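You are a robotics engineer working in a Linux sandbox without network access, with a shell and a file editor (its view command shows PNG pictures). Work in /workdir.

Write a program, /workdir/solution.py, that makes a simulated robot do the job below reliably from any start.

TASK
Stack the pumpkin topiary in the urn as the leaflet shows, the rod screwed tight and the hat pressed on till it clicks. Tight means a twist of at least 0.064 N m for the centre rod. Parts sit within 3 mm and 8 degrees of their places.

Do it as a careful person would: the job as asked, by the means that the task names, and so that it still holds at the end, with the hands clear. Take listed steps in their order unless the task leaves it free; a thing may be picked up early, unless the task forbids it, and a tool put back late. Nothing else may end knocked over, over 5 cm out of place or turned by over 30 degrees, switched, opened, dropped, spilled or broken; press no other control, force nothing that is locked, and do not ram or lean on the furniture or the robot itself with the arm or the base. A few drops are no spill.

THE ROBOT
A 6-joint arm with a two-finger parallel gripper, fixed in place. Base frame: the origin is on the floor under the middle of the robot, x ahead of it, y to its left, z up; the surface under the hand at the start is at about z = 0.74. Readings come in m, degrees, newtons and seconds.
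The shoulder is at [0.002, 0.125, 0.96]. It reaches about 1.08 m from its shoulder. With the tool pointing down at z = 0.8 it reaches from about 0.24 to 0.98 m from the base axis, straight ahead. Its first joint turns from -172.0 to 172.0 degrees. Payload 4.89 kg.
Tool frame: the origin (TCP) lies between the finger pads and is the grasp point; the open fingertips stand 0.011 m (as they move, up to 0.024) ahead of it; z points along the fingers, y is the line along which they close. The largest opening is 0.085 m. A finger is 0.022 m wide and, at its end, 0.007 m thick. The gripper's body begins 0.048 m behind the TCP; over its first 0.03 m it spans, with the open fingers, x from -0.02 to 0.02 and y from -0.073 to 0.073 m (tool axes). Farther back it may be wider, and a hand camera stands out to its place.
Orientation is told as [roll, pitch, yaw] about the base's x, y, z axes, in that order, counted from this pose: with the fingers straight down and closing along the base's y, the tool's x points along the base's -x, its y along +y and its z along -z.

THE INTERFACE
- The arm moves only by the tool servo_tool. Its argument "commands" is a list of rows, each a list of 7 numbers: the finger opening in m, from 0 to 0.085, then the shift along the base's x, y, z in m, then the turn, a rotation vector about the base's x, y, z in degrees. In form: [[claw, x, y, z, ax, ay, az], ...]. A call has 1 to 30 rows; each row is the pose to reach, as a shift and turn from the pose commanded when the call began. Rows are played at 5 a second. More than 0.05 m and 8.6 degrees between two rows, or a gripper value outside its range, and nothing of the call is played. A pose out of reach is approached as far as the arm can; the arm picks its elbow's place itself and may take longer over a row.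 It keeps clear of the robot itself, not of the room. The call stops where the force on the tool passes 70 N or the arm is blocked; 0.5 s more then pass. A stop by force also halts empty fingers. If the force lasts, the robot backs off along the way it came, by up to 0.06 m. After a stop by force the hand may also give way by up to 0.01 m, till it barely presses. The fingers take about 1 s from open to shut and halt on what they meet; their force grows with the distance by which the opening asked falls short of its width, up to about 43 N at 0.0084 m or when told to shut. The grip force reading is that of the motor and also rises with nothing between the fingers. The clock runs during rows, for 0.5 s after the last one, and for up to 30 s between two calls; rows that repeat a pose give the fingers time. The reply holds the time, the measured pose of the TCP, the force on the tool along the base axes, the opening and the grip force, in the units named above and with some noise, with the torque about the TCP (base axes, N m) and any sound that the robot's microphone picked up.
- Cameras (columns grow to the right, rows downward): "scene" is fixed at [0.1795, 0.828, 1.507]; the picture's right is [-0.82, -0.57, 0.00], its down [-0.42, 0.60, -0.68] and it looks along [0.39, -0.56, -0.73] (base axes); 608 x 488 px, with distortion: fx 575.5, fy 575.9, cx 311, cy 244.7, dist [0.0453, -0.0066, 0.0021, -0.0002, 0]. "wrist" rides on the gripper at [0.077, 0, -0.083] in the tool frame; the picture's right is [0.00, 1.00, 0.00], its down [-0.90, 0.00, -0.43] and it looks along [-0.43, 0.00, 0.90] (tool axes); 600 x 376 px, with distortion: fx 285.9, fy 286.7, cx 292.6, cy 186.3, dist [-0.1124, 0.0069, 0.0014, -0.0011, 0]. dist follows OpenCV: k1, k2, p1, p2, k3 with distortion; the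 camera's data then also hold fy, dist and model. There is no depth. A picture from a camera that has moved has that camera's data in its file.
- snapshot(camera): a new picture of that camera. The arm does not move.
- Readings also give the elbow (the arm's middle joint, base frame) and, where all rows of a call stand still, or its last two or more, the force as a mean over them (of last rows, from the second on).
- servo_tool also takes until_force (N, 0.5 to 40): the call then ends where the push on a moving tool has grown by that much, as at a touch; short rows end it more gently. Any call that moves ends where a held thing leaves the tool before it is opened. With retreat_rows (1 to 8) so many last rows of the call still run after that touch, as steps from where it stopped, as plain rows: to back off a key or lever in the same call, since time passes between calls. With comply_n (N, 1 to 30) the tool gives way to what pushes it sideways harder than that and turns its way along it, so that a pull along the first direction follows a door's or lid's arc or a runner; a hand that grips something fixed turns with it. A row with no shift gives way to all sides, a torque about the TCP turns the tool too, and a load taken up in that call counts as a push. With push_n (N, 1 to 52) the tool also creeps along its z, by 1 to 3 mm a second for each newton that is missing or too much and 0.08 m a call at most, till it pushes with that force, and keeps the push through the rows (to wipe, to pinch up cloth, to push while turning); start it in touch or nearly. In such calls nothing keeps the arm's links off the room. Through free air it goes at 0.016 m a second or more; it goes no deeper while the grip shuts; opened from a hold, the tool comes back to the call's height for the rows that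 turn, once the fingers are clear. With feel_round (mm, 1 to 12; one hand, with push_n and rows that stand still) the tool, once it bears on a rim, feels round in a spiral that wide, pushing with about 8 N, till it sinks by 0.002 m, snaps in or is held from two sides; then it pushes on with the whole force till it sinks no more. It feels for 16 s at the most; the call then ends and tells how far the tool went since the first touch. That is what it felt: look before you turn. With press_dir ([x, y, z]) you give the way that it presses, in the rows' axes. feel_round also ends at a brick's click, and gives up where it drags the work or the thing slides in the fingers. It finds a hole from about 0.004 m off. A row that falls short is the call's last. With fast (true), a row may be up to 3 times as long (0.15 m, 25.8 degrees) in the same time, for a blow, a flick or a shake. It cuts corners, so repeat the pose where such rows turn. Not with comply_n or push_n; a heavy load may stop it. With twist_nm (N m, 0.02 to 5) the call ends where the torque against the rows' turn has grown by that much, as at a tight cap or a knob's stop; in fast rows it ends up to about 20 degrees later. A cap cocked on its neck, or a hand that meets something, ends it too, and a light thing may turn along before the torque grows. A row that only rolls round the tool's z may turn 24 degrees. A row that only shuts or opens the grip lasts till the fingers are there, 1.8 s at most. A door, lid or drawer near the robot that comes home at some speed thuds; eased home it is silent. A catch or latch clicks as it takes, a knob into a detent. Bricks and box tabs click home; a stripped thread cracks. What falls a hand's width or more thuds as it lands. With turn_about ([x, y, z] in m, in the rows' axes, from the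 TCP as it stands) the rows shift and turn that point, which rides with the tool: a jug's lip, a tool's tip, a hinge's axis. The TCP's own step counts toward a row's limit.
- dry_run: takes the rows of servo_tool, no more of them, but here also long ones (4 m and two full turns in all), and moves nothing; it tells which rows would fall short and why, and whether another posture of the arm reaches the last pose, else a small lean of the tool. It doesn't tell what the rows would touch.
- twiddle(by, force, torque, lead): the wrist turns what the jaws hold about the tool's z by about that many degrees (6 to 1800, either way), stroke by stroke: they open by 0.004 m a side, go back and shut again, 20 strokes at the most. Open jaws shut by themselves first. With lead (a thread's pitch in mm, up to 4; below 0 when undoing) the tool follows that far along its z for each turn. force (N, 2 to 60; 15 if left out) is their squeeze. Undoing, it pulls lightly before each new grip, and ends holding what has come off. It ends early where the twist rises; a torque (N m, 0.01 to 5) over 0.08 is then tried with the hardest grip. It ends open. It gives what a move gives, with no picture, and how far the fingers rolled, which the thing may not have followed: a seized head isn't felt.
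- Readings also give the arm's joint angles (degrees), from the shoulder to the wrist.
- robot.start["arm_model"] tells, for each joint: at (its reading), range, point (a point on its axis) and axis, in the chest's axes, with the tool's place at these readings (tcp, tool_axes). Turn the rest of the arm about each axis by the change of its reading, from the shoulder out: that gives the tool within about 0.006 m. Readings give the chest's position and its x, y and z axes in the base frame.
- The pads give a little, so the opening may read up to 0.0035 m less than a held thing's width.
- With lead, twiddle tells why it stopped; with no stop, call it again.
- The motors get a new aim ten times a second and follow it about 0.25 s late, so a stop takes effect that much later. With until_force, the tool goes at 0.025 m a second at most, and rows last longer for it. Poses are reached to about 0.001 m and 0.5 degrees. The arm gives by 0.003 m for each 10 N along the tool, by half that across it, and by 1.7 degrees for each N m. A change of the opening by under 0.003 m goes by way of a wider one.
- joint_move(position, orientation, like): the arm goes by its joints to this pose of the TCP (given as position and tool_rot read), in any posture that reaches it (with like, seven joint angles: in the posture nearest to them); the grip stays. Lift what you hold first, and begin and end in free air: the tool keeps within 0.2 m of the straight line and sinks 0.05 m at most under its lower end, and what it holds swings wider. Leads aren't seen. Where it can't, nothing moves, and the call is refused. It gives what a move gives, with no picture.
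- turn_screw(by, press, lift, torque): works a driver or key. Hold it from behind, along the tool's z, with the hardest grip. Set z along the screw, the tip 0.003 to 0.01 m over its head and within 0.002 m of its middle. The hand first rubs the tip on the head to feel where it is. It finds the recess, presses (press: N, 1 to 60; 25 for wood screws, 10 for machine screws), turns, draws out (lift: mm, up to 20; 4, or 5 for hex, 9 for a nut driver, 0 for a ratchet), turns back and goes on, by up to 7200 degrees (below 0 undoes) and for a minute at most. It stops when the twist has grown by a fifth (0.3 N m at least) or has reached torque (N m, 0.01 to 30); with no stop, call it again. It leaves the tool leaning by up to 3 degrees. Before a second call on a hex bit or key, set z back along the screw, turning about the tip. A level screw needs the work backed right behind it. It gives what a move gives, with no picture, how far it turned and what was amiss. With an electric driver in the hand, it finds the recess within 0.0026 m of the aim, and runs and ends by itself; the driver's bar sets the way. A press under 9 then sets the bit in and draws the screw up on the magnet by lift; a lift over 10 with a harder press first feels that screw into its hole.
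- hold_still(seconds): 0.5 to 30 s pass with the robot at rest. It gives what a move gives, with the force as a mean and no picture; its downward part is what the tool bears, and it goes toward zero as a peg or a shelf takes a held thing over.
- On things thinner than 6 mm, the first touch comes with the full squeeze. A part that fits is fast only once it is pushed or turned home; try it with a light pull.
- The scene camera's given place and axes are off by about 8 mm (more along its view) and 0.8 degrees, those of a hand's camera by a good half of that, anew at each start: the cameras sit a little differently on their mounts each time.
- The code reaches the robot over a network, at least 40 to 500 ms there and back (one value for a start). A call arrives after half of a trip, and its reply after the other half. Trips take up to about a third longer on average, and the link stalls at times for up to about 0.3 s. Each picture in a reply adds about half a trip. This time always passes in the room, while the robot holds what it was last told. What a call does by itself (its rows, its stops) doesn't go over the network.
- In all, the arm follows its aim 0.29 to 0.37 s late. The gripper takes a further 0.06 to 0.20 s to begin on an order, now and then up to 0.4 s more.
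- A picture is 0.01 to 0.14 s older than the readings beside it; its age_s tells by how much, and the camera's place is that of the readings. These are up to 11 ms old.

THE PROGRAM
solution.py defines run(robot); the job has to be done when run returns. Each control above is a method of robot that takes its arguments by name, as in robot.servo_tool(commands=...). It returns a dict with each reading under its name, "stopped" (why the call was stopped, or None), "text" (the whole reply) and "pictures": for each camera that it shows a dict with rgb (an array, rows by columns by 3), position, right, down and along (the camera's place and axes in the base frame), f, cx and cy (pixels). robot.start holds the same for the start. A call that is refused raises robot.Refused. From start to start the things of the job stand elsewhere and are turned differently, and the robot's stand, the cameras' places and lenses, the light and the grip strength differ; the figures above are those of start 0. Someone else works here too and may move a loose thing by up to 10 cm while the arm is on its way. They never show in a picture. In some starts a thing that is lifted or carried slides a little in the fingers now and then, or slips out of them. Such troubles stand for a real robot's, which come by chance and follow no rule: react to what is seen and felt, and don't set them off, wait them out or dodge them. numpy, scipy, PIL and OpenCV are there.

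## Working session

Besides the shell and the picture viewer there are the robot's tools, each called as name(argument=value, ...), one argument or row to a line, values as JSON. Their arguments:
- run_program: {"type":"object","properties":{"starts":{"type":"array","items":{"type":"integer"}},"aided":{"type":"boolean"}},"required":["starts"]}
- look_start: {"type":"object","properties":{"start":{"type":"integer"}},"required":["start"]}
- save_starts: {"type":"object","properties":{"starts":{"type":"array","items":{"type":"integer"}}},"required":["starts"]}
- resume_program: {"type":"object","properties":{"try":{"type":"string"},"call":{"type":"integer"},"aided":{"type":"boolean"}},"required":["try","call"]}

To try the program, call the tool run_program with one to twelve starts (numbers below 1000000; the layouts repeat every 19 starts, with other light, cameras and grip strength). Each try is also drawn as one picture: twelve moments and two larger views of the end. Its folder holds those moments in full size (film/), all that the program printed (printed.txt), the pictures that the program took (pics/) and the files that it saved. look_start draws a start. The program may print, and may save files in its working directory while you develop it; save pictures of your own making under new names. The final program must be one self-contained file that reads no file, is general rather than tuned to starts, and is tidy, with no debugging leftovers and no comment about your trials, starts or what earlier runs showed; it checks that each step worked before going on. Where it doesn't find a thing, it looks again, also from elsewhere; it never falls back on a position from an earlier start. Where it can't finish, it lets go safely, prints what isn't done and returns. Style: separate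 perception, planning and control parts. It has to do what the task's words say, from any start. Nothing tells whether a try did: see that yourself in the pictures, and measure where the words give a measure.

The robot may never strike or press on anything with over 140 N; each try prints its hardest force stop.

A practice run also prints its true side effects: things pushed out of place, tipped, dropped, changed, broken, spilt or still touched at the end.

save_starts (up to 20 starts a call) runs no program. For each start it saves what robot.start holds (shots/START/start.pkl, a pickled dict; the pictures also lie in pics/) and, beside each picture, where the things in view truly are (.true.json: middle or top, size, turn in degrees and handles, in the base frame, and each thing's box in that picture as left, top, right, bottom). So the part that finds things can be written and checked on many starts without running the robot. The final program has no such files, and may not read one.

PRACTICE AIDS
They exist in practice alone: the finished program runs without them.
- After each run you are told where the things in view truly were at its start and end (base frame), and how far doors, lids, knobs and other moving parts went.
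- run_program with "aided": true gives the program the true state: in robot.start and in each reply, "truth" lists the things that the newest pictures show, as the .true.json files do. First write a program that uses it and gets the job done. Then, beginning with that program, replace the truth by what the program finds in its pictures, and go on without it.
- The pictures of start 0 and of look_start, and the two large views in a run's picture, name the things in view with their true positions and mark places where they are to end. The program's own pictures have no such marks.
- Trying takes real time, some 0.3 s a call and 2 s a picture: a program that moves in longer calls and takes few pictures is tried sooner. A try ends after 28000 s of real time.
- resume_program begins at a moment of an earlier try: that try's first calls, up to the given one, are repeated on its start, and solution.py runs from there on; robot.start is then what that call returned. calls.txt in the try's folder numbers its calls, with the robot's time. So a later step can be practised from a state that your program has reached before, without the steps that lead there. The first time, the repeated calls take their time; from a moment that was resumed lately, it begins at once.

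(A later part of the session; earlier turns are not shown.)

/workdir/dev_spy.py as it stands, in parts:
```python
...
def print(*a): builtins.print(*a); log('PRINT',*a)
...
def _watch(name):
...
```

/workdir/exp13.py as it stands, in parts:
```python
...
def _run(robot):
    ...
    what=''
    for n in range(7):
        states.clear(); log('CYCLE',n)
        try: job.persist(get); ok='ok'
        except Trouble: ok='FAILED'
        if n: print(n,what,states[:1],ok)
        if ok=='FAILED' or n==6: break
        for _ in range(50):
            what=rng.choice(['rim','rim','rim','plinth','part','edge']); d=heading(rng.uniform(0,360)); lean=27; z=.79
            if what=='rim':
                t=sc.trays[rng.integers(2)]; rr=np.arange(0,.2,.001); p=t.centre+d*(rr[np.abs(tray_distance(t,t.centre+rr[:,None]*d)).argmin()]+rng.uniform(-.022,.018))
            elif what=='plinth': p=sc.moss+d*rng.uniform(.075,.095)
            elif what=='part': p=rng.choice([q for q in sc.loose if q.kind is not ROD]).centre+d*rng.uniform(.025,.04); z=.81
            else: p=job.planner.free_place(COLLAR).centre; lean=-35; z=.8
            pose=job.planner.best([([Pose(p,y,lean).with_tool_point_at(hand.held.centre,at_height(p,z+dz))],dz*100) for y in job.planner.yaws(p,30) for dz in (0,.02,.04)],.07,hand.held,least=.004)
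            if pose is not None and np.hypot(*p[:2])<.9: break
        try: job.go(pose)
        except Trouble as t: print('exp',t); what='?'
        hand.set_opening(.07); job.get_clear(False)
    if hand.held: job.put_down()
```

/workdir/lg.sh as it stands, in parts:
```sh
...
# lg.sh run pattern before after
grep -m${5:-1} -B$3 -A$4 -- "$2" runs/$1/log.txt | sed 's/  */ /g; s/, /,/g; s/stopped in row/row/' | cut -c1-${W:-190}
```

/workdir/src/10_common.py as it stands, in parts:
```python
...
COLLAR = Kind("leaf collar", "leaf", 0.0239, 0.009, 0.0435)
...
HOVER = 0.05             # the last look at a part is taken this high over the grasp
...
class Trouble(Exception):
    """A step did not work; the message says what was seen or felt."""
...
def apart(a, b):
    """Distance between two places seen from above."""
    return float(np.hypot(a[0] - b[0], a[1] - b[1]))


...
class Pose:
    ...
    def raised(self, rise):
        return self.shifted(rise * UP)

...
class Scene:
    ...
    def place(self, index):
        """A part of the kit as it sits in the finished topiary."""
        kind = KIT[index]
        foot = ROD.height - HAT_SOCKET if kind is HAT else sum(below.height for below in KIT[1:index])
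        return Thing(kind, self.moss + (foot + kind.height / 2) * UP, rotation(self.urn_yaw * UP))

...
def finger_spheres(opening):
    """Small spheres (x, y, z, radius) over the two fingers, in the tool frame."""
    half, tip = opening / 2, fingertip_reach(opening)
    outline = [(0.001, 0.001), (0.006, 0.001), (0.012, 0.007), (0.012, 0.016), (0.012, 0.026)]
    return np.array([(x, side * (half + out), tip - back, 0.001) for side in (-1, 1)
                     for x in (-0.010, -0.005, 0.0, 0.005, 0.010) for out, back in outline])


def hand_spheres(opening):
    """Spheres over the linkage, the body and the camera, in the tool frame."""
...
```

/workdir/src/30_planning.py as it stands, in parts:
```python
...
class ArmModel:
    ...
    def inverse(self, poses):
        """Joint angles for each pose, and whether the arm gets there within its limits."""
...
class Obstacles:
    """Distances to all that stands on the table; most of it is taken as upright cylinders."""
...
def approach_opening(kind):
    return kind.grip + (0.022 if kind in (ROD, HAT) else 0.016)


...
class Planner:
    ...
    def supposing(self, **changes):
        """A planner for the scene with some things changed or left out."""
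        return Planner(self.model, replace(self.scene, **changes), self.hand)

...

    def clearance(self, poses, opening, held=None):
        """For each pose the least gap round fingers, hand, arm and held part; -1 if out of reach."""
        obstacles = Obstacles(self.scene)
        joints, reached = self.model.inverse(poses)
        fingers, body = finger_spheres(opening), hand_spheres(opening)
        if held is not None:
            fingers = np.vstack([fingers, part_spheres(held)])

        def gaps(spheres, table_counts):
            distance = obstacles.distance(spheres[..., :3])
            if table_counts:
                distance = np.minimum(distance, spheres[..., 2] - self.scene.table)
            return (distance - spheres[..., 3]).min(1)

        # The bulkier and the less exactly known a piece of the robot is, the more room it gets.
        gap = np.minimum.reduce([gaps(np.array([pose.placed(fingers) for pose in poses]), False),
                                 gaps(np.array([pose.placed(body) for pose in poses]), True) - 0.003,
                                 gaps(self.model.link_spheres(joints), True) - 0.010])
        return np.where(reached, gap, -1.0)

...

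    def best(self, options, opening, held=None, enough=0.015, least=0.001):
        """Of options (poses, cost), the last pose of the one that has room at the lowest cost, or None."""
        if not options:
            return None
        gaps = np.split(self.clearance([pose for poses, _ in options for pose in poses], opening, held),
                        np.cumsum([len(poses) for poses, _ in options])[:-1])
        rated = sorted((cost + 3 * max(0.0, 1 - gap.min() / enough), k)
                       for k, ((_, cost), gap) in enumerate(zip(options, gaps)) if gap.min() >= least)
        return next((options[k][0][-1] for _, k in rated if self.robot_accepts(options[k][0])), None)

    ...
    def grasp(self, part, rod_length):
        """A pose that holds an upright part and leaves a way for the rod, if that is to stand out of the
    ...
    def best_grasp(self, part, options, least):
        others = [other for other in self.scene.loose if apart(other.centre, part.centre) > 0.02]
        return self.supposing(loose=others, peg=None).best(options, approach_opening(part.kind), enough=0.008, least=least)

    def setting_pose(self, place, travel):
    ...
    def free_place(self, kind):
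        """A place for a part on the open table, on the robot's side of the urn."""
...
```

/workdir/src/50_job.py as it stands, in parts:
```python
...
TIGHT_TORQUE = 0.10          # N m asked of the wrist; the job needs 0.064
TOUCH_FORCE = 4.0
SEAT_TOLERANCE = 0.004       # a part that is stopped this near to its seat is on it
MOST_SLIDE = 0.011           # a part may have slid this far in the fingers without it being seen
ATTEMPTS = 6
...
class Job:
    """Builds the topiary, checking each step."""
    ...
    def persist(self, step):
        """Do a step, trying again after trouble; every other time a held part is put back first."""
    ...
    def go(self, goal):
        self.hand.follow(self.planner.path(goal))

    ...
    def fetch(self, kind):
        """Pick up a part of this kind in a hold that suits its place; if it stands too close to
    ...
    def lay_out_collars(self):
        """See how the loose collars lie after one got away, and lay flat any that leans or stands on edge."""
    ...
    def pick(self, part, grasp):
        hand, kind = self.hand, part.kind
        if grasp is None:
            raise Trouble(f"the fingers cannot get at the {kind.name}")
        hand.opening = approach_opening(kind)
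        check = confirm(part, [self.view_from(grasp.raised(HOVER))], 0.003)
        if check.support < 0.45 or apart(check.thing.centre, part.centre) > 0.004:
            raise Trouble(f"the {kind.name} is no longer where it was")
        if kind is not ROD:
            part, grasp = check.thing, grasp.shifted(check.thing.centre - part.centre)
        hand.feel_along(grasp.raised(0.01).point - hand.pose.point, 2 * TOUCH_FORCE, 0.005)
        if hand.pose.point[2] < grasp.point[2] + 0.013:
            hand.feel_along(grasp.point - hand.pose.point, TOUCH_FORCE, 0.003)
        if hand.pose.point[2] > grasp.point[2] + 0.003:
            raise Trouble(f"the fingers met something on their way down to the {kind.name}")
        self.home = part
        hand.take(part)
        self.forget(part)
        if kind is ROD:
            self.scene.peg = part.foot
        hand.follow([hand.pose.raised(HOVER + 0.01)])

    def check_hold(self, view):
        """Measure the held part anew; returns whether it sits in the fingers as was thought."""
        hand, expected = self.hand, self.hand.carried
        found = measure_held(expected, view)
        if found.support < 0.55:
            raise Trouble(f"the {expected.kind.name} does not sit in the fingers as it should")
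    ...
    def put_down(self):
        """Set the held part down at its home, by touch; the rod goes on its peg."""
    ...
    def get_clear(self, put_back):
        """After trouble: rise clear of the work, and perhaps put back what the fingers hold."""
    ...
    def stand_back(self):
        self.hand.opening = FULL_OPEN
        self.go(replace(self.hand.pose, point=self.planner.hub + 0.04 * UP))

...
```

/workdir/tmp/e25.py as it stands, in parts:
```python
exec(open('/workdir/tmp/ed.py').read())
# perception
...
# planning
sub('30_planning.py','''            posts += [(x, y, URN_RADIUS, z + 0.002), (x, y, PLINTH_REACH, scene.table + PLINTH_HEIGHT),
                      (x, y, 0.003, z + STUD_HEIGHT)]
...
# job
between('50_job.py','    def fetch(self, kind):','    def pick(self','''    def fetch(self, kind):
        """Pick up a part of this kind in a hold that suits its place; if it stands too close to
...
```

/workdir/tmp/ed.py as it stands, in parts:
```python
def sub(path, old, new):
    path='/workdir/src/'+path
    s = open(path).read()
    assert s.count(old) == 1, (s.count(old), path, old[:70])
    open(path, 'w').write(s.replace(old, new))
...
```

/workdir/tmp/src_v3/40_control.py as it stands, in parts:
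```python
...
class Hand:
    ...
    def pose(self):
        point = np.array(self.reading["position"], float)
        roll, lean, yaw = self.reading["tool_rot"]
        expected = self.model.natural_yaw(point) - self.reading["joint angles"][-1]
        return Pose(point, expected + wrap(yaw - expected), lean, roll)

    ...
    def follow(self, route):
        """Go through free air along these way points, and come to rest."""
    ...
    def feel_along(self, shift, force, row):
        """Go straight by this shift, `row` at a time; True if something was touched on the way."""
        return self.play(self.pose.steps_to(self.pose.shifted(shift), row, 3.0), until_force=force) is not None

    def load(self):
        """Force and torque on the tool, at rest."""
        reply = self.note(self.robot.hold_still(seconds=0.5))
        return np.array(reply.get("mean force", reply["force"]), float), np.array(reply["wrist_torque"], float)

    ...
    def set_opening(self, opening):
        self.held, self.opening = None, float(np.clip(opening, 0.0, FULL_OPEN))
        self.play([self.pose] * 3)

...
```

View /workdir/runs/033_start12/film.png

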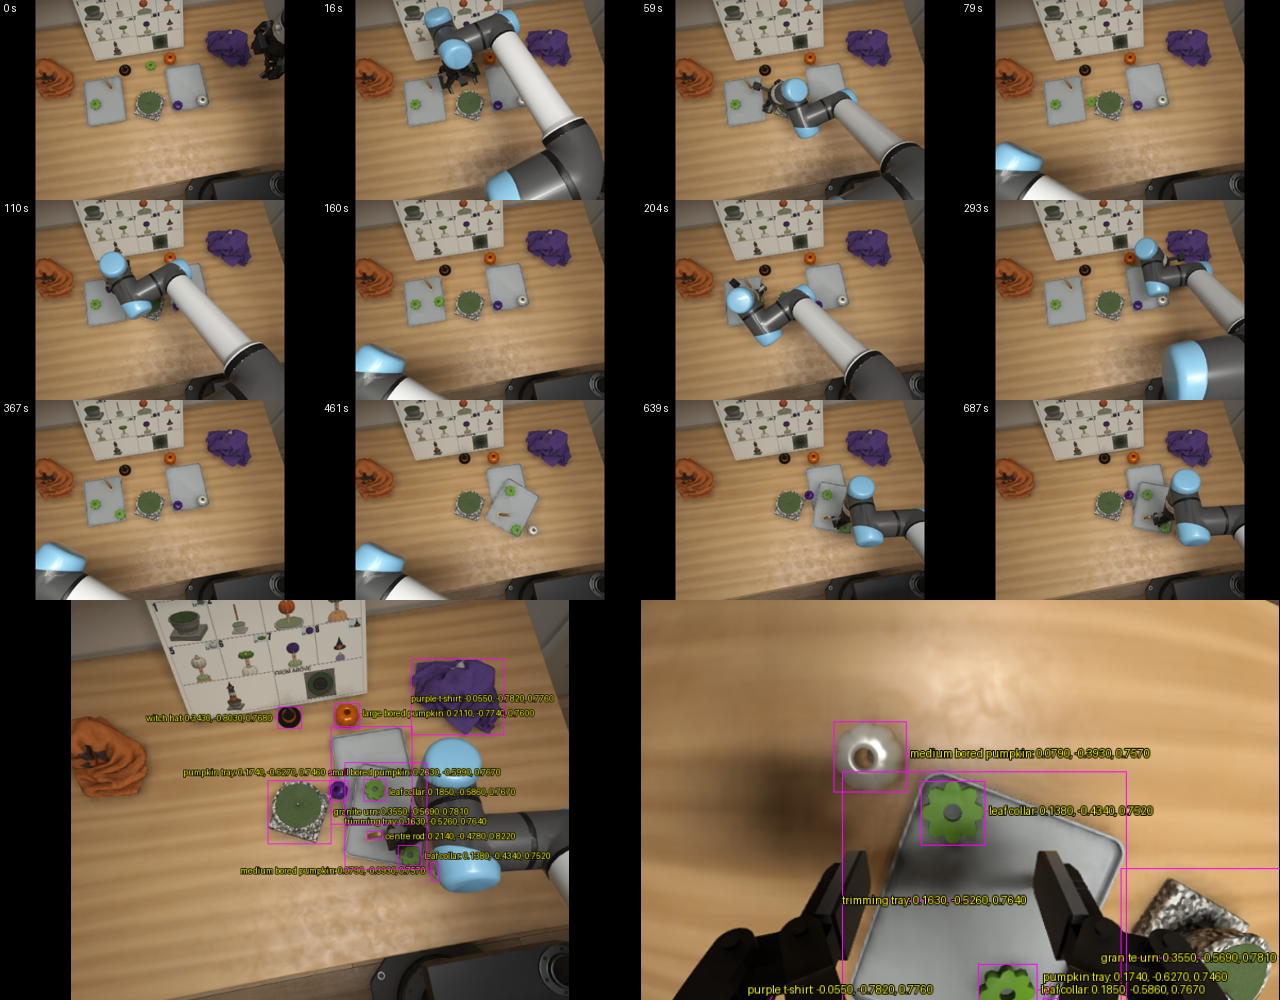

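```bash
cd /workdir && sed -n 190,250p runs/033_start12/log.txt | sed 's/  */ /g; s/, /,/g; s/stopped in row/row/' | cut -c1-230
```

```text
 . 268 end 338.8 [0.3355,-0.3952,0.7662] [-0.1,26.9,-67.0] F [0.2,1.4,0.2] T [0.04,0.01,0.03] g 0.0601 0.0 
 . 269 end 340.7 [0.3356,-0.3956,0.7659] [0.1,27.1,-66.9] F [0.07,0.19,0.0] T [-0.01,0.02,0.02] g 0.0434 37.7 
 . 270 end 342.0 [0.3354,-0.3962,0.8257] [0.1,27.1,-66.9] F [-0.1,0.2,0.6] T [-0.01,0.01,0.0] g 0.0434 37.3 foot 0.7997 
PRINT 3 rim [([0.071,-0.675,0.751],17)] ok
 . 274 end 347.5 [0.4727,-0.5517,0.8122] [0.1,27.0,149.8] F [0.0,0.4,-0.3] T [-0.05,0.05,-0.01] g 0.0434 37.8 foot 0.7862 dry3 
 . 275 end 349.4 [0.4727,-0.5517,0.8122] [0.1,27.0,149.8] F [-0.17,-0.18,-0.13] T [-0.02,-0.01,0.01] g 0.0703 0.1 
 . 276 end 350.9 [0.4726,-0.5517,0.8122] [0.1,27.0,149.8] F [-0.1,0.04,0.07] T [-0.01,0.0,-0.02] g 0.0825 0.1 
 . 277 end 354.1 [0.4723,-0.5518,0.8697] [0.1,27.0,149.8] F [0.0,-0.2,0.1] T [0.02,0.02,-0.01] g 0.0825 0.1 
CYCLE 4
 . 280 end 359.4 [0.1602,-0.6256,1.0708] [0.0,15.0,-69.1] F [-0.6,0.0,0.1] T [-0.04,-0.01,-0.01] g 0.085 0.0 dry2 
 # 281 PIC 55 wrist end
 . 284 end 361.8 [0.3321,-0.5171,1.075] [-0.1,15.1,-76.8] F [-0.1,0.1,0.4] T [-0.01,0.0,-0.03] g 0.085 0.0 dry2 
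 # 285 PIC 56 wrist end
 . 288 end 364.3 [0.5066,-0.4089,1.0717] [-0.2,15.0,-83.3] F [-0.5,-0.2,0.1] T [-0.02,-0.02,0.01] g 0.085 0.1 dry2 
 # 289 PIC 57 wrist end
 . 292 end 367.0 [0.6451,-0.2401,1.0721] [0.1,14.8,-62.3] F [-0.9,-0.8,0.2] T [0.01,0.0,0.0] g 0.085 0.1 dry2 
 # 293 PIC 58 wrist end
M update_parts [('witch ',[0.442,-0.761]),('orange',[0.227,-0.774]),('leaf c',[0.591,-0.62]),('purple',[0.234,-0.549]),('leaf c',[0.49,-0.557]),('centre',[0.515,-0.686]),('white ',[0.125,-0.552])] known 7
M find_leaf_patches [array([ 0.58885355,-0.61783113,0.75187277]),array([ 0.48985355,-0.55783113,0.75187277])]
 . 296 end 373.1 [0.5928,-0.6102,0.8496] [0.0,-0.1,-111.5] F [0.0,-0.2,0.2] T [0.01,-0.03,-0.02] g 0.085 0.0 dry2 
 # 297 PIC 59 wrist end
 . 300 end 377.7 [0.5788,-0.616,0.8482] [0.0,0.0,-11.7] F [0.6,0.2,0.4] T [-0.02,0.03,-0.02] g 0.085 0.0 dry2 
 # 301 PIC 60 wrist end
 . 304 end 382.0 [0.5892,-0.627,0.8499] [0.3,0.3,88.2] F [0.1,-0.7,0.5] T [0.0,-0.02,0.0] g 0.085 0.1 dry2 
 # 305 PIC 61 wrist end
M measure_fallen_collar leaf collar [ 0.5909 -0.6195 0.7489] tilt 1.4 sup 0.98 vis 1.00 moved [0. 0. 0.] err [-0.1 -0.5 0.9] truetilt 0 yawerr 0.3
 . 308 end 389.1 [0.4904,-0.5488,0.8495] [-0.1,-0.4,-94.9] F [-0.3,-0.3,0.5] T [0.02,-0.01,-0.02] g 0.085 0.0 dry2 
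 # 309 PIC 62 wrist end
 . 312 end 393.4 [0.4805,-0.5589,0.8493] [-0.1,0.3,5.1] F [-1.2,-0.5,0.8] T [0.01,0.01,0.03] g 0.085 0.0 dry2 
 # 313 PIC 63 wrist end
 . 316 end 397.7 [0.4931,-0.5659,0.8494] [0.1,-0.2,105.1] F [0.0,0.1,0.1] T [0.02,0.02,-0.01] g 0.085 0.0 dry2 
 # 317 PIC 64 wrist end
M measure_fallen_collar leaf collar [ 0.4906 -0.5569 0.7489] tilt 2.1 sup 0.96 vis 1.00 moved [0. 0. 0.] err [-0.4 0.1 0.9] truetilt 0 yawerr -0.4
 . 320 end 404.9 [0.3325,-0.518,1.0722] [-0.1,15.2,-76.5] F [0.7,-0.3,0.4] T [0.0,-0.01,-0.04] g 0.085 0.0 dry2 
 # 321 PIC 65 wrist end
M update_parts [('purple',[0.234,-0.549]),('witch ',[0.442,-0.761]),('leaf c',[0.49,-0.557]),('centre',[0.515,-0.686]),('white ',[0.125,-0.552]),('orange',[0.226,-0.774])] known 7
 . 325 end 412.2 [0.4867,-0.5241,0.8408] [0.3,25.5,94.4] F [-0.3,0.3,-0.1] T [0.02,0.01,0.02] g 0.085 0.0 dry3 
 # 326 PIC 66 wrist end
M update_parts [('leaf c',[0.591,-0.619]),('leaf c',[0.491,-0.557])] known 7
 . 329 end 414.1 [0.4905,-0.5518,0.8187] [-0.2,27.0,94.5] F [-0.4,0.0,0.1] T [-0.02,-0.01,-0.01] g 0.0592 0.1 dry2 
 # 330 PIC 67 wrist end
M confirm leaf collar [ 0.4907 -0.5571 0.7484] tilt 0.0 sup 0.91 vis 1.00 moved [ 0. -0.4 0. ] err [-0.3 -0.1 0.4] truetilt 0 yawerr -0.3
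 . 331 end 416.6 [0.4913,-0.5543,0.78] [-0.2,27.1,94.5] F [0.3,-0.7,-0.4] T [0.0,-0.05,0.0] g 0.0592 0.0 
 . 332 end 418.1 [0.49,-0.5538,0.7702] [-0.2,27.1,94.5] F [-0.2,-0.6,-0.1] T [0.02,0.01,0.01] g 0.0592 0.1 
 . 333 end 424.2 [0.49,-0.5537,0.7705] [-0.2,27.1,94.4] F [0.06,-0.04,2.31] T [0.0,0.02,-0.05] g 0.0467 38.3 
 . 334 end 425.6 [0.4878,-0.5541,0.8273] [-0.1,26.9,94.6] F [-0.8,0.1,-1.8] T [0.09,0.05,-0.03] g 0.0467 38.2 foot 0.8007 
PRINT 4 rim [] ok
 . 337 end 432.0 [0.2847,-0.5996,0.8595] [-0.2,26.9,-74.6] F [-0.2,-0.2,-1.4] T [-0.04,-0.11,-0.01] g 0.0467 37.8 foot 0.8329 dry2 
 . 338 end 437.9 [0.1093,-0.6216,0.813] [0.1,26.9,120.4] F [0.3,-0.6,-0.6] T [0.01,0.03,0.0] g 0.0 30.6 foot 0.7864 
PRINT exp the leaf collar slipped out of the fingers
 . 339 end 440.3 [0.1094,-0.6215,0.8129] [0.1,26.9,120.5] F [-0.16,-0.08,0.14] T [0.01,-0.03,-0.02] g 0.0705 0.1 
 . 340 end 441.8 [0.1094,-0.6215,0.8129] [0.1,26.9,120.5] F [0.12,0.07,0.18] T [-0.01,-0.01,0.0] g 0.0824 0.0 
 . 341 end 444.9 [0.1085,-0.6216,0.8699] [0.1,26.9,120.5] F [-0.8,-0.3,0.5] T [0.01,-0.02,0.01] g 0.0824 0.1 
CYCLE 5
 . 344 end 451.0 [0.1604,-0.6244,1.0725] [-0.1,15.1,-69.5] F [0.7,0.0,0.0] T [-0.01,-0.03,-0.03] g 0.0851 0.1 dry2 
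 # 345 PIC 68 wrist end
 . 348 end 453.5 [0.3333,-0.5167,1.0727] [0.1,15.0,-76.8] F [0.4,-0.3,0.4] T [0.01,0.03,-0.03] g 0.0851 0.1 dry2 
 # 349 PIC 69 wrist end
 . 352 end 455.9 [0.5044,-0.4103,1.0696] [-0.1,15.3,-83.0] F [-0.7,0.2,-0.2] T [-0.05,-0.01,0.04] g 0.0851 0.0 dry2 
 # 353 PIC 70 wrist end
 . 356 end 458.6 [0.6453,-0.2396,1.0743] [-0.3,14.7,-62.8] F [0.0,-0.1,0.2] T [0.02,0.02,-0.03] g 0.0851 0.1 dry2 
```

```bash
cd /workdir
# weights felt after lifting in earlier runs
grep -h "mean force\|F \[" runs/031_start4*/log.txt | grep "give_way" | head -5 | cut -c1-200
grep -n "CYCLE\|PRINT" runs/032_start7/log.txt | cut -c1-160; grep -n "CYCLE\|PRINT" runs/032_start5/log.txt | cut -c1-160; head -3 runs/032_start7/calls.txt; cat build.sh
```

```text
  . 81 give_way.load 87.9 [0.3096, -0.552, 0.9352] [-0.1, -0.2, -79.1] F [-0.28, 0.21, 0.59] T [0.03, 0.03, 0.0] g 0.0119 34.7 foot 0.8219   
  . 131 give_way.load 339.0 [0.3102, -0.5474, 0.8906] [0.2, 27.0, 74.1] F [-3.58, -0.82, -0.43] T [-0.01, 0.06, -0.02] g 0.0555 33.9 foot 0.8621   
  . 132 slide_on.give_way 340.2 [0.31, -0.5474, 0.8906] [0.1, 27.0, 74.1] F [-2.8, 0.6, 0.3] T [0.01, 0.04, 0.02] g 0.0555 34.4 foot 0.8621   
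  . 258 give_way.load 487.4 [0.3158, -0.5503, 0.9485] [0.2, 27.2, 21.3] F [-2.0, 2.63, -0.4] T [0.09, 0.04, -0.03] g 0.0407 34.9 foot 0.9201   
  . 259 slide_on.give_way 488.6 [0.3151, -0.5505, 0.9493] [1.0, 27.0, 21.7] F [0.6, 2.4, -1.6] T [0.02, -0.03, -0.05] g 0.0407 34.6 foot 0.9209   
27:CYCLE 0
37:PRINT Trying again: the fingers shut to 0 mm, which does not suit the leaf collar.
61:PRINT 0 [([0.545, 0.482, 0.744], 0)] ok tilt [0, 0]
65:CYCLE 1
84:PRINT Trying again: the leaf collar had to be moved to get the right hold on it.
105:PRINT 1 [([0.593, 0.491, 0.744], 0)] ok tilt [0, 0]
109:CYCLE 2
131:PRINT 2 [([0.573, 0.412, 0.744], 0)] ok tilt [0, 0]
135:CYCLE 3
163:PRINT Trying again: the leaf collar is not to be seen.
192:PRINT Trying again: the leaf collar is not to be seen.
221:PRINT Trying again: the leaf collar is not to be seen.
250:PRINT Trying again: the leaf collar is not to be seen.
279:PRINT Trying again: the leaf collar is not to be seen.
308:PRINT Trying again: the leaf collar is not to be seen.
310:PRINT 3 [([0.603, 0.432, 0.762], 90)] FAILED
27:CYCLE 0
46:PRINT 0 [([0.55, -0.764, 0.744], 0)] ok tilt [1, 0]
1 0.1 s snapshot
2 0.5 s dry_run
3 0.7 s dry_run
#!/bin/bash
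# build.sh [dev [extra.py]]
cd /workdir; cat src/[1-5]*.py > solution.py
if [ "$1" = dev ]; then cat dev_spy.py $2 >> solution.py; fi
python3 -c "import ast;ast.parse(open('solution.py').read())"
```

```bash
cd /workdir && cat > tmp/e26.py <<'E'
exec(open('/workdir/tmp/ed.py').read())
P='30_planning.py'
sub(P,'''    def clearance(self, poses, opening, held=None):
        """For each pose the least gap round fingers, hand, arm and held part; -1 if out of reach."""
        obstacles = Obstacles(self.scene)
        joints, reached = self.model.inverse(poses)
        fingers, body = finger_spheres(opening), hand_spheres(opening)
''','''    def clearance(self, poses, openings, held=None):
        """For each pose the least gap round fingers, hand, arm and held part, with the fingers at
        each of the openings; -1 if out of reach."""
        obstacles = Obstacles(self.scene)
        joints, reached = self.model.inverse(poses)
        fingers = np.vstack([finger_spheres(opening) for opening in np.atleast_1d(openings)])
        body = hand_spheres(np.max(openings))
''')
sub(P,'''    def best(self, options, opening, held=None, enough=0.015, least=0.001):''','''    def best(self, options, openings, held=None, enough=0.015, least=0.001):''')
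sub(P,'''for pose in poses], opening, held),''','''for pose in poses], openings, held),''')
sub(P,'''        others = [other for other in self.scene.loose if apart(other.centre, part.centre) > 0.02]
        return self.supposing(loose=others, peg=None).best(options, approach_opening(part.kind), enough=0.008, least=least)
''','''        """The fingers need room all the way in as they shut, or they would take a tray's rim along."""
        others = [other for other in self.scene.loose if apart(other.centre, part.centre) > 0.02]
        sweep = (approach_opening(part.kind), part.kind.grip + 0.001)
        return self.supposing(loose=others, peg=None).best(options, sweep, enough=0.008, least=least)
''')
J='50_job.py'
sub(J,'''        hand.follow([hand.pose.raised(HOVER + 0.01)])

    def check_hold''','''        hand.follow([hand.pose.raised(HOVER + 0.01)])
        if hand.load()[0][2] < -HEAVIEST_PART:
            hand.feel_along(grasp.point - hand.pose.point, TOUCH_FORCE, 0.003)
            hand.set_opening(approach_opening(kind))
            raise Trouble(f"something heavy came along with the {kind.name}")

    def check_hold''')
sub(J,'''TOUCH_FORCE = 4.0
''','''TOUCH_FORCE = 4.0
HEAVIEST_PART = 1.0          # N; no part of the kit weighs that much
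''')
E
cat tmp/ed.py; python3 tmp/e26.py; sed -n 130,138p runs/032_start7/log.txt | cut -c1-150; sed -n 45,75p runs/032_start5/log.txt | cut -c1-170; cat runs/032_start5/printed.txt | head
```

```text
def sub(path, old, new):
    path='/workdir/src/'+path
    s = open(path).read()
    assert s.count(old) == 1, (s.count(old), path, old[:70])
    open(path, 'w').write(s.replace(old, new))
def between(path, a, b, new):
    path='/workdir/src/'+path
    s = open(path).read()
    assert s.count(a) == 1, (s.count(a), a)
    i = s.index(a); j = len(s) if b is None else s.index(b, i + 1)
    open(path, 'w').write(s[:i] + new + s[j:])
M measure_held leaf collar [0.6877 0.4148 0.8461] tilt 0.0 sup 0.97 vis 0.90 moved [-0.4 -0.2 -1.7] err [-0.3 -0.2 -1.9] truetilt 0 yawerr 0.1
PRINT 2 [([0.573, 0.412, 0.744], 0)] ok tilt [0, 0]
  . 162 end 182.5 [0.5459, 0.4885, 0.8248] [0.2, 27.0, 85.9] F [-0.9, -0.2, -0.6] T [0.01, 0.02, 0.02] g 0.0433 33.8 foot 0.7983 dry2  
  . 163 end 184.3 [0.6558, 0.3988, 0.926] [0.1, 26.9, 85.9] F [-0.7, -0.1, 0.0] T [0.02, 0.05, 0.04] g 0.0705 0.1    {'heard': 'thud'}
  . 164 end 186.1 [0.6555, 0.3992, 0.9259] [0.0, 27.0, 85.9] F [-0.15, 0.13, 0.08] T [-0.03, 0.0, -0.03] g 0.0832 0.0    
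CYCLE 3
  . 167 end 189.2 [0.7388, 0.2157, 1.0728] [0.2, 15.1, 29.8] F [0.2, -0.3, 0.5] T [0.04, -0.01, -0.01] g 0.0832 0.1  dry2  
  # 168 PIC 31 wrist end
M update_parts [('purple', [0.516, 0.328]), ('white ', [0.402, 0.38]), ('centre', [0.635, 0.565]), ('orange', [0.679, 0.229])] known 6
M measure_held leaf collar [ 0.351  -0.606   0.8469] tilt 1.1 sup 0.95 vis 0.90 moved [-0.5  0.3  0.2] err [ 1.   0.  -0.1] truetilt 1 yawerr 0.1
PRINT 0 [([0.55, -0.764, 0.744], 0)] ok tilt [1, 0]
  . 60 end 75.6 [0.4541, -0.6944, 0.8513] [-0.7, 28.0, -154.6] F [0.5, -0.7, 0.2] T [-0.02, 0.03, -0.04] g 0.0 8.2 foot 0.8206 dry2 stopped in row 6: the held thing left 
Traceback (most recent call last):
  File "solution.py", line 1839, in run
    try: _run(SPY)
         ~~~~^^^^^
  File "solution.py", line 1871, in _run
    job.go(start.raised(HOVER+.01)); p=hand.pose
    ~~~~~~^^^^^^^^^^^^^^^^^^^^^^^^^
  File "solution.py", line 1444, in go
    self.hand.follow(self.planner.path(goal))
    ~~~~~~~~~~~~~~~~^^^^^^^^^^^^^^^^^^^^^^^^^
  File "solution.py", line 1345, in follow
    stopped = self.play(poses + poses[-1:])
  File "solution.py", line 1319, in play
    stopped = self.note(self.robot.servo_tool(commands=self.rows([poses[k] for k in chunk]), **options))["stopped"]
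              ~~~~~~~~~^^^^^^^^^^^^^^^^^^^^^^^^^^^^^^^^^^^^^^^^^^^^^^^^^^^^^^^^^^^^^^^^^^^^^^^^^^^^^^^^^
  File "solution.py", line 1305, in note
    raise Trouble(f"the {name} slipped out of the fingers")
<run_path>.Trouble: the leaf collar slipped out of the fingers

CPU 13.314342876
0 [([0.55, -0.764, 0.744], 0)] ok tilt [1, 0]
Traceback (most recent call last):
  File "solution.py", line 1839, in run
    try: _run(SPY)
         ~~~~^^^^^
  File "solution.py", line 1871, in _run
```

```bash
cd /workdir && cat > exp14.py <<'E'

_watch('measure_fallen_collar'); _watch('find_leaf_patches')
def _run(robot):
    print('arm_model' in robot.start)
    job=Job(robot); sc,hand=job.scene,job.hand
    job.get_clear(False)
    job.persist(job.survey)
    job.rod_above=lambda:0.085
    job.home=sc.place(0)
    def get():
        if hand.held is None:
            if job.home is not None: job.lay_out_collars()
            job.fetch(COLLAR)
    job.persist(get); job.put_down(); job.stand_back()
E
./build.sh dev exp14.py; sed -n 160,168p runs/032_start7/calls.txt; tail -3 runs/032_start5/calls.txt
```

```text
160 178.7 s dry_run
161 178.9 s dry_run
162 182.5 s servo_tool
163 184.3 s servo_tool
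164 186.1 s servo_tool
165 186.2 s dry_run
166 186.4 s dry_run
167 189.2 s servo_tool
168 189.4 s snapshot
58 73.4 s dry_run
59 73.7 s dry_run
60 75.6 s servo_tool
```

resume_program(
  try="032_start7",
  call=164,
  aided=true,
)

```text
start 7: the program ran to its end; ended at 332 s after 117 calls; force stops 0; side effects: none; picture: runs/034_start7/film.png
truly, at the start (base frame, m): granite urn middle [0.687, 0.415, 0.781], turned -169.0 degrees; large bored pumpkin middle [0.679, 0.228, 0.765], turned -13.0 degrees; leaf collar middle [0.545, 0.482, 0.744], turned 18.0 degrees; medium bored pumpkin middle [0.402, 0.379, 0.757], turned 157.0 degrees; leaf collar middle [0.472, 0.754, 0.744], turned 79.0 degrees; small bored pumpkin middle [0.517, 0.327, 0.755], turned 51.0 degrees; centre rod middle [0.635, 0.565, 0.814], turned -90.0 degrees; witch hat middle [0.635, 0.632, 0.772], turned 132.0 degrees; pumpkin tray middle [0.597, 0.205, 0.746], turned -100.0 degrees; topiary leaflet middle [0.875, 0.41, 0.873], turned -90.0 degrees; purple t-shirt middle [0.732, -0.005, 0.776], its own corners (two of the hem, then the upper outer ends) [[0.732, 0.075, 0.742], [0.743, 0.002, 0.742], [0.64, -0.052, 0.741], [0.815, 0.05, 0.741]], the middle of its top edge [0.719, -0.087, 0.745], 19% lying open; trimming tray middle [0.58, 0.6, 0.752], turned -90.0 degrees
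truly, at the end (base frame, m): granite urn middle [0.687, 0.415, 0.781], turned -169.0 degrees; large bored pumpkin middle [0.679, 0.228, 0.765], turned -13.0 degrees; leaf collar middle [0.51, 0.446, 0.744], turned 131.0 degrees; medium bored pumpkin middle [0.402, 0.379, 0.757], turned 157.0 degrees; leaf collar middle [0.472, 0.754, 0.744], turned 79.0 degrees; small bored pumpkin middle [0.517, 0.327, 0.755], turned 51.0 degrees; centre rod middle [0.635, 0.565, 0.814], turned -90.0 degrees; witch hat middle [0.635, 0.632, 0.772], turned 132.0 degrees; pumpkin tray middle [0.597, 0.205, 0.746], turned -100.0 degrees
True
```

```bash
cd /workdir && sed -n 26,90p runs/034_start7/log.txt | grep -v "PIC" | sed 's/  */ /g; s/, /,/g; s/stopped in row/row/' | cut -c1-200
```

```text
M calibrate moss in the urn [0.6871 0.4149 0.8099] tilt 0.0 sup 0.98 vis 0.93 moved [0. 0. 0.] err [ 0.1 -0.1 28.9] truetilt 0 yawerr -11.0
M measure_urn_yaw 9.628786412937998
M furn (array([0.78 ,0.411,0.74 ]),0) [(array([0.58,0.6 ]),90),(array([0.597,0.206]),80)] True
M update_parts [('leaf c',[0.471,0.755]),('centre',[0.635,0.565]),('witch ',[0.634,0.633]),('white ',[0.402,0.38]),('orange',[0.679,0.227]),('purple',[0.516,0.327])] known 6
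 . 43 end 242.9 [0.7401,0.2144,1.0739] [0.1,15.2,29.5] F [-0.2,-0.5,-0.1] T [0.0,0.03,-0.01] g 0.0834 0.0 dry2 
 . 47 end 245.7 [0.6348,0.3913,1.0706] [-0.3,14.6,19.9] F [-1.0,-0.2,-0.5] T [-0.01,-0.06,-0.01] g 0.0834 0.0 dry2 
 . 51 end 248.6 [0.5315,0.5623,1.0721] [0.2,15.0,10.4] F [-0.4,-0.9,-0.3] T [0.02,0.01,-0.01] g 0.0834 0.0 dry2 
 . 55 end 251.6 [0.3603,0.7121,1.0726] [-0.2,15.0,27.1] F [-0.6,0.0,0.0] T [0.03,0.02,0.03] g 0.0834 0.1 dry2 
M update_parts [('purple',[0.517,0.327]),('leaf c',[0.472,0.754]),('witch ',[0.635,0.632]),('centre',[0.635,0.565]),('orange',[0.679,0.228]),('white ',[0.402,0.38])] known 6
M find_leaf_patches [array([0.47106928,0.75088888,0.75185349]),array([0.60906928,0.42988888,0.75185349])]
 . 59 end 257.1 [0.4623,0.7468,0.851] [0.3,0.3,23.1] F [0.3,0.6,0.2] T [-0.03,0.0,-0.02] g 0.0834 0.2 dry2 
 . 63 end 261.7 [0.4765,0.7434,0.8494] [0.2,-0.1,122.8] F [0.0,0.8,0.1] T [0.01,0.02,0.04] g 0.0834 0.0 dry2 
 . 67 end 266.4 [0.4778,0.758,0.8489] [-0.1,-0.1,-137.4] F [0.5,-0.2,1.4] T [-0.01,-0.02,0.03] g 0.0834 0.0 dry2 
M measure_fallen_collar leaf collar [0.4713 0.7544 0.7444] tilt 0.3 sup 0.98 vis 1.00 moved [0. 0. 0.] err [-0.7 0.4 0.4] truetilt 0 yawerr -0.0
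 . 71 end 273.4 [0.6056,0.4215,0.8483] [-0.1,0.0,69.1] F [0.2,-0.1,0.6] T [0.03,-0.01,0.01] g 0.0834 0.1 dry2 
 . 75 end 278.0 [0.618,0.4281,0.85] [0.0,-0.1,169.1] F [-0.1,-0.4,0.5] T [0.03,-0.03,0.0] g 0.0834 0.1 dry2 
 . 79 end 280.1 [0.6183,0.4299,0.8497] [0.1,-0.1,179.1] F [-0.1,-0.1,0.3] T [-0.01,0.02,0.01] g 0.0834 0.0 dry2 
M measure_fallen_collar leaf collar [0.6032 0.4325 0.7627] tilt 88.9 sup 0.79 vis 1.00 moved [0. 0. 0.] err [0.2 0.5 0.7] truetilt 90 yawerr -2.6
 . 83 end 283.1 [0.5992,0.4318,0.8338] [-0.5,27.2,-172.2] F [-0.6,0.8,-0.2] T [-0.01,-0.03,-0.02] g 0.0594 0.1 dry2 
M confirm leaf collar [0.6045 0.4317 0.7627] tilt 88.9 sup 0.69 vis 1.00 moved [ 1.3 -0.8 0. ] err [ 1.5 -0.3 0.7] truetilt 90 yawerr -3.0
 . 85 end 285.8 [0.6018,0.4298,0.7942] [-0.5,27.1,-172.2] F [-0.1,-0.3,-0.2] T [0.0,0.01,0.0] g 0.0594 0.0 
 . 86 end 287.4 [0.6013,0.4319,0.7848] [-0.5,27.1,-172.2] F [-0.7,0.0,0.2] T [0.0,0.04,0.0] g 0.0594 0.0 
 . 87 end 289.3 [0.6013,0.4318,0.7847] [-0.5,27.1,-172.2] F [-0.05,0.01,0.38] T [-0.01,-0.03,-0.03] g 0.0433 33.6 
 . 88 end 290.7 [0.6013,0.432,0.8449] [-0.5,27.1,-172.2] F [-0.1,-0.7,-0.5] T [0.01,-0.01,0.02] g 0.0433 33.4 foot 0.8229 
 . 89 end 291.9 [0.6013,0.4319,0.8447] [-0.5,27.1,-172.2] F [-0.16,-0.21,0.04] T [0.0,-0.01,-0.01] g 0.0433 33.7 foot 0.8227 
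 . 92 end 297.3 [0.5037,0.4292,0.8074] [-0.8,-29.8,64.7] F [-0.7,-0.1,-0.6] T [0.03,-0.03,0.04] g 0.0433 33.2 foot 0.7890 dry2 
 . 93 end 301.1 [0.5032,0.4297,0.7693] [-0.8,-29.8,64.8] F [-0.1,-0.4,-0.6] T [0.0,-0.04,-0.01] g 0.0433 32.9 foot 0.7509 row 16: TOUCH 
 . 94 end 303.3 [0.5032,0.4297,0.7693] [-0.9,-29.7,64.8] F [0.09,0.0,0.14] T [0.01,0.03,-0.01] g 0.059 0.0 
 . 95 end 304.7 [0.5042,0.4297,0.8191] [-0.8,-29.7,64.7] F [0.0,-0.3,0.5] T [-0.01,-0.03,0.04] g 0.059 0.0 
 . 99 end 307.9 [0.5216,0.4743,0.8364] [0.2,25.3,67.7] F [-0.5,0.6,-0.6] T [0.02,0.02,0.02] g 0.0854 0.1 dry3 
M update_parts [('leaf c',[0.511,0.445]),('purple',[0.516,0.326]),('white ',[0.402,0.379])] known 7
 . 103 end 310.0 [0.5096,0.4468,0.8158] [-0.4,26.8,63.7] F [-0.5,0.4,0.1] T [-0.02,-0.03,0.03] g 0.0592 0.1 dry2 
M confirm leaf collar [0.5104 0.445 0.7444] tilt 0.0 sup 0.97 vis 1.00 moved [-0.1 -0.1 0. ] err [-0.6 -0. 0.4] truetilt 180 yawerr 0.5
 . 105 end 313.0 [0.5143,0.4489,0.7758] [-0.4,26.9,63.7] F [0.6,0.3,0.1] T [0.0,0.0,0.0] g 0.0592 0.0 
 . 106 end 314.6 [0.5114,0.4482,0.7655] [-0.4,26.9,63.7] F [0.2,0.4,0.6] T [0.02,0.0,0.02] g 0.0592 0.1 
 . 107 end 316.4 [0.5115,0.4482,0.7656] [-0.4,26.9,63.7] F [-0.2,0.03,-0.07] T [0.0,0.0,-0.02] g 0.0429 33.7 
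 . 108 end 317.8 [0.5111,0.4472,0.8257] [-0.4,26.9,63.7] F [0.3,0.7,-0.8] T [0.01,-0.04,-0.02] g 0.0429 33.5 foot 0.8000 
 . 109 end 318.9 [0.5111,0.4473,0.8256] [-0.4,26.9,63.7] F [0.13,-0.02,-0.11] T [-0.01,0.0,0.01] g 0.0429 34.4 foot 0.7999 
 . 112 end 320.5 [0.5118,0.4488,0.8153] [-0.4,26.9,63.7] F [1.0,0.9,0.6] T [0.02,0.03,0.0] g 0.0429 33.8 foot 0.7896 dry2 
 . 113 end 325.1 [0.5109,0.4486,0.7656] [-0.3,26.9,63.7] F [-0.4,-0.2,-0.4] T [-0.01,0.01,-0.01] g 0.0429 33.3 foot 0.7399 row 20: TOUCH 
 . 114 end 326.9 [0.5109,0.4486,0.7657] [-0.3,26.9,63.7] F [-0.12,0.13,0.16] T [-0.01,0.0,0.02] g 0.0592 0.0 
 . 115 end 328.3 [0.5105,0.4487,0.8137] [-0.3,26.9,63.7] F [-0.1,0.3,0.1] T [-0.01,0.01,0.0] g 0.0592 0.1 
 . 117 end 331.6 [0.4474,0.2689,1.1208] [-0.4,26.8,63.7] F [0.1,0.1,0.2] T [-0.01,-0.02,0.02] g 0.0853 0.0 dry1 
CPU 16.736090796
```

resume_program(
  try="032_start5",
  call=60,
  aided=true,
)

```text
start 5: the program ran to its end; ended at 242 s after 115 calls; force stops 0; side effects: none; picture: runs/035_start5/film.png
truly, at the start (base frame, m): granite urn middle [0.352, -0.608, 0.781], turned -178.0 degrees; large bored pumpkin middle [0.326, -0.435, 0.76], turned 129.0 degrees; leaf collar middle [0.55, -0.764, 0.744], turned -179.0 degrees; medium bored pumpkin middle [0.209, -0.583, 0.761], turned -23.0 degrees; leaf collar middle [0.437, -0.505, 0.744], turned -102.0 degrees; small bored pumpkin middle [0.165, -0.704, 0.759], turned 30.0 degrees; centre rod middle [0.53, -0.672, 0.814], turned 175.0 degrees; witch hat middle [0.415, -0.756, 0.768], turned 124.0 degrees
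truly, at the end (base frame, m): granite urn middle [0.352, -0.608, 0.781], turned -178.0 degrees; large bored pumpkin middle [0.326, -0.435, 0.76], turned 129.0 degrees; leaf collar middle [0.232, -0.436, 0.744], turned 180.0 degrees; medium bored pumpkin middle [0.209, -0.583, 0.761], turned -23.0 degrees; leaf collar middle [0.437, -0.504, 0.744], turned -57.0 degrees; small bored pumpkin middle [0.165, -0.704, 0.759], turned 30.0 degrees; centre rod middle [0.53, -0.672, 0.814], turned 175.0 degrees; witch hat middle [0.415, -0.756, 0.768], turned 124.0 degrees
True
```

```bash
cd /workdir && grep "measure_fallen\|PRINT\|confirm" runs/035_start5/log.txt | cut -c1-200
python3 - <<'E'
s=open('/workdir/exp13.py').read()
s=s.replace("try: job.go(pose)\n","if pose is None: break\n        try: job.go(pose)\n").replace("['rim','rim','rim','plinth','part','edge']","['rim','rim','rim','rim','plinth','plinth','part','high']").replace("else: p=job.planner.free_place(COLLAR).centre; lean=-35; z=.8","else: p=sc.moss+d*rng.uniform(.07,.2); z=.95")
open('/workdir/exp13.py','w').write(s)
E
./build.sh dev exp13.py
```

```text
PRINT True
M measure_fallen_collar leaf collar [ 0.4376 -0.5042  0.7448] tilt 1.4 sup 0.97 vis 1.00 moved [0. 0. 0.] err [0.6 0.8 0.8] truetilt 0 yawerr 0.2
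M measure_fallen_collar leaf collar [ 0.3395 -0.6842  0.7542] tilt 25.2 sup 0.79 vis 1.00 moved [0. 0. 0.] err [0.5 0.8 1.2] truetilt 156 yawerr 1.9
M confirm leaf collar [ 0.3395 -0.6842  0.7542] tilt 25.2 sup 0.93 vis 1.00 moved [0.1 0.  0. ] err [0.5 0.8 1.2] truetilt 156 yawerr 2.0
M confirm leaf collar [ 0.4378 -0.5042  0.7446] tilt 0.0 sup 0.90 vis 1.00 moved [0.1 0.  0. ] err [0.8 0.8 0.6] truetilt 0 yawerr 0.1
```

run_program(
  starts=[12,7,10,3],
  aided=true,
)

```text
start 12: the program ran to its end; ended at 222 s after 200 calls; force stops 0; side effects: none; picture: runs/036_start12/film.png
truly, at the start (base frame, m): granite urn middle [0.355, -0.569, 0.781], turned 62.0 degrees; large bored pumpkin middle [0.227, -0.773, 0.76], turned -157.0 degrees; leaf collar middle [0.32, -0.761, 0.744], turned -161.0 degrees; medium bored pumpkin middle [0.125, -0.552, 0.761], turned -107.0 degrees; leaf collar middle [0.591, -0.619, 0.748], turned 90.0 degrees; small bored pumpkin middle [0.234, -0.548, 0.759], turned 91.0 degrees; centre rod middle [0.515, -0.685, 0.814], turned -180.0 degrees; witch hat middle [0.442, -0.76, 0.768], turned -135.0 degrees; purple t-shirt middle [-0.055, -0.782, 0.776], its own corners (two of the hem, then the upper outer ends) [[0.025, -0.782, 0.742], [-0.048, -0.793, 0.742], [-0.102, -0.69, 0.741], [0.0, -0.865, 0.741]], the middle of its top edge [-0.137, -0.769, 0.745], 19% lying open; pumpkin tray middle [0.176, -0.629, 0.746], turned 180.0 degrees
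truly, at the end (base frame, m): granite urn middle [0.355, -0.569, 0.781], turned 62.0 degrees; large bored pumpkin middle [0.227, -0.773, 0.76], turned -157.0 degrees; leaf collar middle [0.292, -0.63, 0.744], turned -64.0 degrees; medium bored pumpkin middle [0.125, -0.552, 0.761], turned -107.0 degrees; leaf collar middle [0.591, -0.619, 0.748], turned 90.0 degrees; small bored pumpkin middle [0.234, -0.548, 0.759], turned 91.0 degrees; centre rod middle [0.515, -0.685, 0.814], turned -180.0 degrees; witch hat middle [0.442, -0.76, 0.768], turned -135.0 degrees; pumpkin tray middle [0.176, -0.629, 0.746], turned 180.0 degrees; topiary leaflet middle [0.36, -0.925, 0.873], turned -180.0 degrees; trimming tray middle [0.55, -0.63, 0.752], turned -180.0 degrees; purple t-shirt middle [-0.055, -0.782, 0.776], its own corners (two of the hem, then the upper outer ends) [[0.025, -0.782, 0.742], [-0.048, -0.793, 0.742], [-0.102, -0.69, 0.741], [0.0, -0.865, 0.741]], the middle of its top edge [-0.137, -0.769, 0.745], 19% lying open
1 high [] ok
exp the leaf collar slipped out of the fingers
Trying again: the fingers cannot get at the leaf collar.
Trying again: the fingers cannot get at the leaf collar.
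Trying again: the fingers cannot get at the leaf collar.
Trying again: the fingers cannot get at the leaf collar.
Trying again: the fingers cannot get at the leaf collar.
Trying again: the fingers cannot get at the leaf collar.
2 ? [] FAILED

start 7: the program crashed; ended at 570 s after 462 calls; force stops 0; side effects: tp collar is still touched; picture: runs/036_start7/film.png
truly, at the start (base frame, m): granite urn middle [0.687, 0.415, 0.781], turned -169.0 degrees; large bored pumpkin middle [0.679, 0.228, 0.765], turned -13.0 degrees; leaf collar middle [0.545, 0.482, 0.744], turned 18.0 degrees; medium bored pumpkin middle [0.402, 0.379, 0.757], turned 157.0 degrees; leaf collar middle [0.472, 0.754, 0.744], turned 79.0 degrees; small bored pumpkin middle [0.517, 0.327, 0.755], turned 51.0 degrees; centre rod middle [0.635, 0.565, 0.814], turned -90.0 degrees; witch hat middle [0.635, 0.632, 0.772], turned 132.0 degrees; pumpkin tray middle [0.597, 0.205, 0.746], turned -100.0 degrees; topiary leaflet middle [0.875, 0.41, 0.873], turned -90.0 degrees; purple t-shirt middle [0.732, -0.005, 0.776], its own corners (two of the hem, then the upper outer ends) [[0.732, 0.075, 0.742], [0.743, 0.002, 0.742], [0.64, -0.052, 0.741], [0.815, 0.05, 0.741]], the middle of its top edge [0.719, -0.087, 0.745], 19% lying open; trimming tray middle [0.58, 0.6, 0.752], turned -90.0 degrees
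truly, at the end (base frame, m): granite urn middle [0.68, 0.358, 0.781], turned -169.0 degrees; large bored pumpkin middle [0.679, 0.228, 0.765], turned -13.0 degrees; leaf collar middle [0.542, 0.417, 0.805], turned 0.0 degrees; medium bored pumpkin middle [0.402, 0.379, 0.757], turned 157.0 degrees; leaf collar middle [0.472, 0.754, 0.744], turned 79.0 degrees; small bored pumpkin middle [0.517, 0.327, 0.755], turned 51.0 degrees; centre rod middle [0.635, 0.565, 0.814], turned -90.0 degrees; witch hat middle [0.635, 0.632, 0.772], turned 132.0 degrees; trimming tray middle [0.58, 0.6, 0.752], turned -90.0 degrees; pumpkin tray middle [0.597, 0.205, 0.746], turned -100.0 degrees; topiary leaflet middle [0.888, 0.408, 0.873], turned -89.0 degrees; orange t-shirt middle [0.728, 0.825, 0.776], its own corners (two of the hem, then the upper outer ends) [[0.728, 0.745, 0.742], [0.717, 0.818, 0.742], [0.82, 0.872, 0.741], [0.645, 0.77, 0.741]], the middle of its top edge [0.741, 0.907, 0.745], 20% lying open
Trying again: the views of the urn do not agree.
Trying again: the fingers met something on their way down to the leaf collar.
Trying again: the fingers met something on their way down to the leaf collar.
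Trying again: the fingers met something on their way down to the leaf collar.
Trying again: the fingers met something on their way down to the leaf collar.
Trying again: the fingers met something on their way down to the leaf collar.
1 plinth [([0.739, 0.408, 0.755], 33)] ok
2 rim [([0.518, 0.146, 0.754], 15)] ok
3 rim [([0.519, 0.242, 0.753], 11)] ok
Traceback (most recent call last):
  File "solution.py", line 1950, in run
    try: _run(SPY)
         ~~~~^^^^^
  File "solution.py", line 1980, in _run
    t=sc.trays[rng.integers(2)]; rr=np.arange(0,.2,.001); p=t.centre+d*(rr[np.abs(tray_distance(t,t.centre+rr[:,None]*d)).argmin()]+rng.uniform(-.022,.018))
      ~~~~~~~~^^^^^^^^^^^^^^^^^
IndexError: list index out of range

start 10: the program ran to its end; ended at 623 s after 514 calls; force stops 0; side effects: none; picture: runs/036_start10/film.png
truly, at the start (base frame, m): granite urn middle [0.561, 0.272, 0.781], turned -149.0 degrees; large bored pumpkin middle [0.713, 0.157, 0.76], turned -95.0 degrees; leaf collar middle [0.544, 0.411, 0.748], turned -112.0 degrees; medium bored pumpkin middle [0.559, 0.076, 0.761], turned -38.0 degrees; leaf collar middle [0.702, 0.314, 0.744], turned -88.0 degrees; small bored pumpkin middle [0.412, 0.247, 0.755], turned -31.0 degrees; centre rod middle [0.635, 0.415, 0.814], turned -90.0 degrees; witch hat middle [0.478, 0.598, 0.768], turned -3.0 degrees; trimming tray middle [0.58, 0.45, 0.752], turned -90.0 degrees
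truly, at the end (base frame, m): granite urn middle [0.561, 0.272, 0.781], turned -149.0 degrees; large bored pumpkin middle [0.713, 0.157, 0.76], turned -95.0 degrees; medium bored pumpkin middle [0.559, 0.076, 0.761], turned -38.0 degrees; leaf collar middle [0.39, 0.15, 0.744], turned -135.0 degrees; small bored pumpkin middle [0.412, 0.247, 0.755], turned -31.0 degrees; witch hat middle [0.478, 0.598, 0.768], turned -3.0 degrees; pumpkin tray middle [0.58, 0.07, 0.746], turned -90.0 degrees; trimming tray middle [0.58, 0.45, 0.752], turned -90.0 degrees
1 rim [] ok
exp the leaf collar slipped out of the fingers
2 ? [([0.56, 0.275, 0.814], 0)] ok
3 high [([0.767, 0.32, 0.76], 54)] ok
4 plinth [([0.523, 0.352, 0.752], 20)] ok
5 high [([0.428, 0.285, 0.762], 90)] ok
6 high [([0.563, 0.187, 0.754], 155)] ok

start 3: the program ran to its end; ended at 720 s after 483 calls; force stops 0; side effects: none; picture: runs/036_start3/film.png
truly, at the start (base frame, m): granite urn middle [0.308, -0.552, 0.781], turned -119.0 degrees; large bored pumpkin middle [0.125, -0.824, 0.76], turned -125.0 degrees; leaf collar middle [0.328, -0.812, 0.744], turned 176.0 degrees; medium bored pumpkin middle [0.108, -0.435, 0.757], turned -63.0 degrees; leaf collar middle [0.285, -0.667, 0.744], turned 91.0 degrees; small bored pumpkin middle [0.25, -0.809, 0.755], turned 68.0 degrees; centre rod middle [0.456, -0.729, 0.814], turned 173.0 degrees; witch hat middle [0.477, -0.63, 0.772], turned -151.0 degrees
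truly, at the end (base frame, m): 
1 high [] ok
2 rim [] ok
3 plinth [] ok
4 high [] ok
5 part [([0.446, -0.651, 0.75], 175)] ok
6 rim [([0.399, -0.722, 0.753], 157)] ok
```

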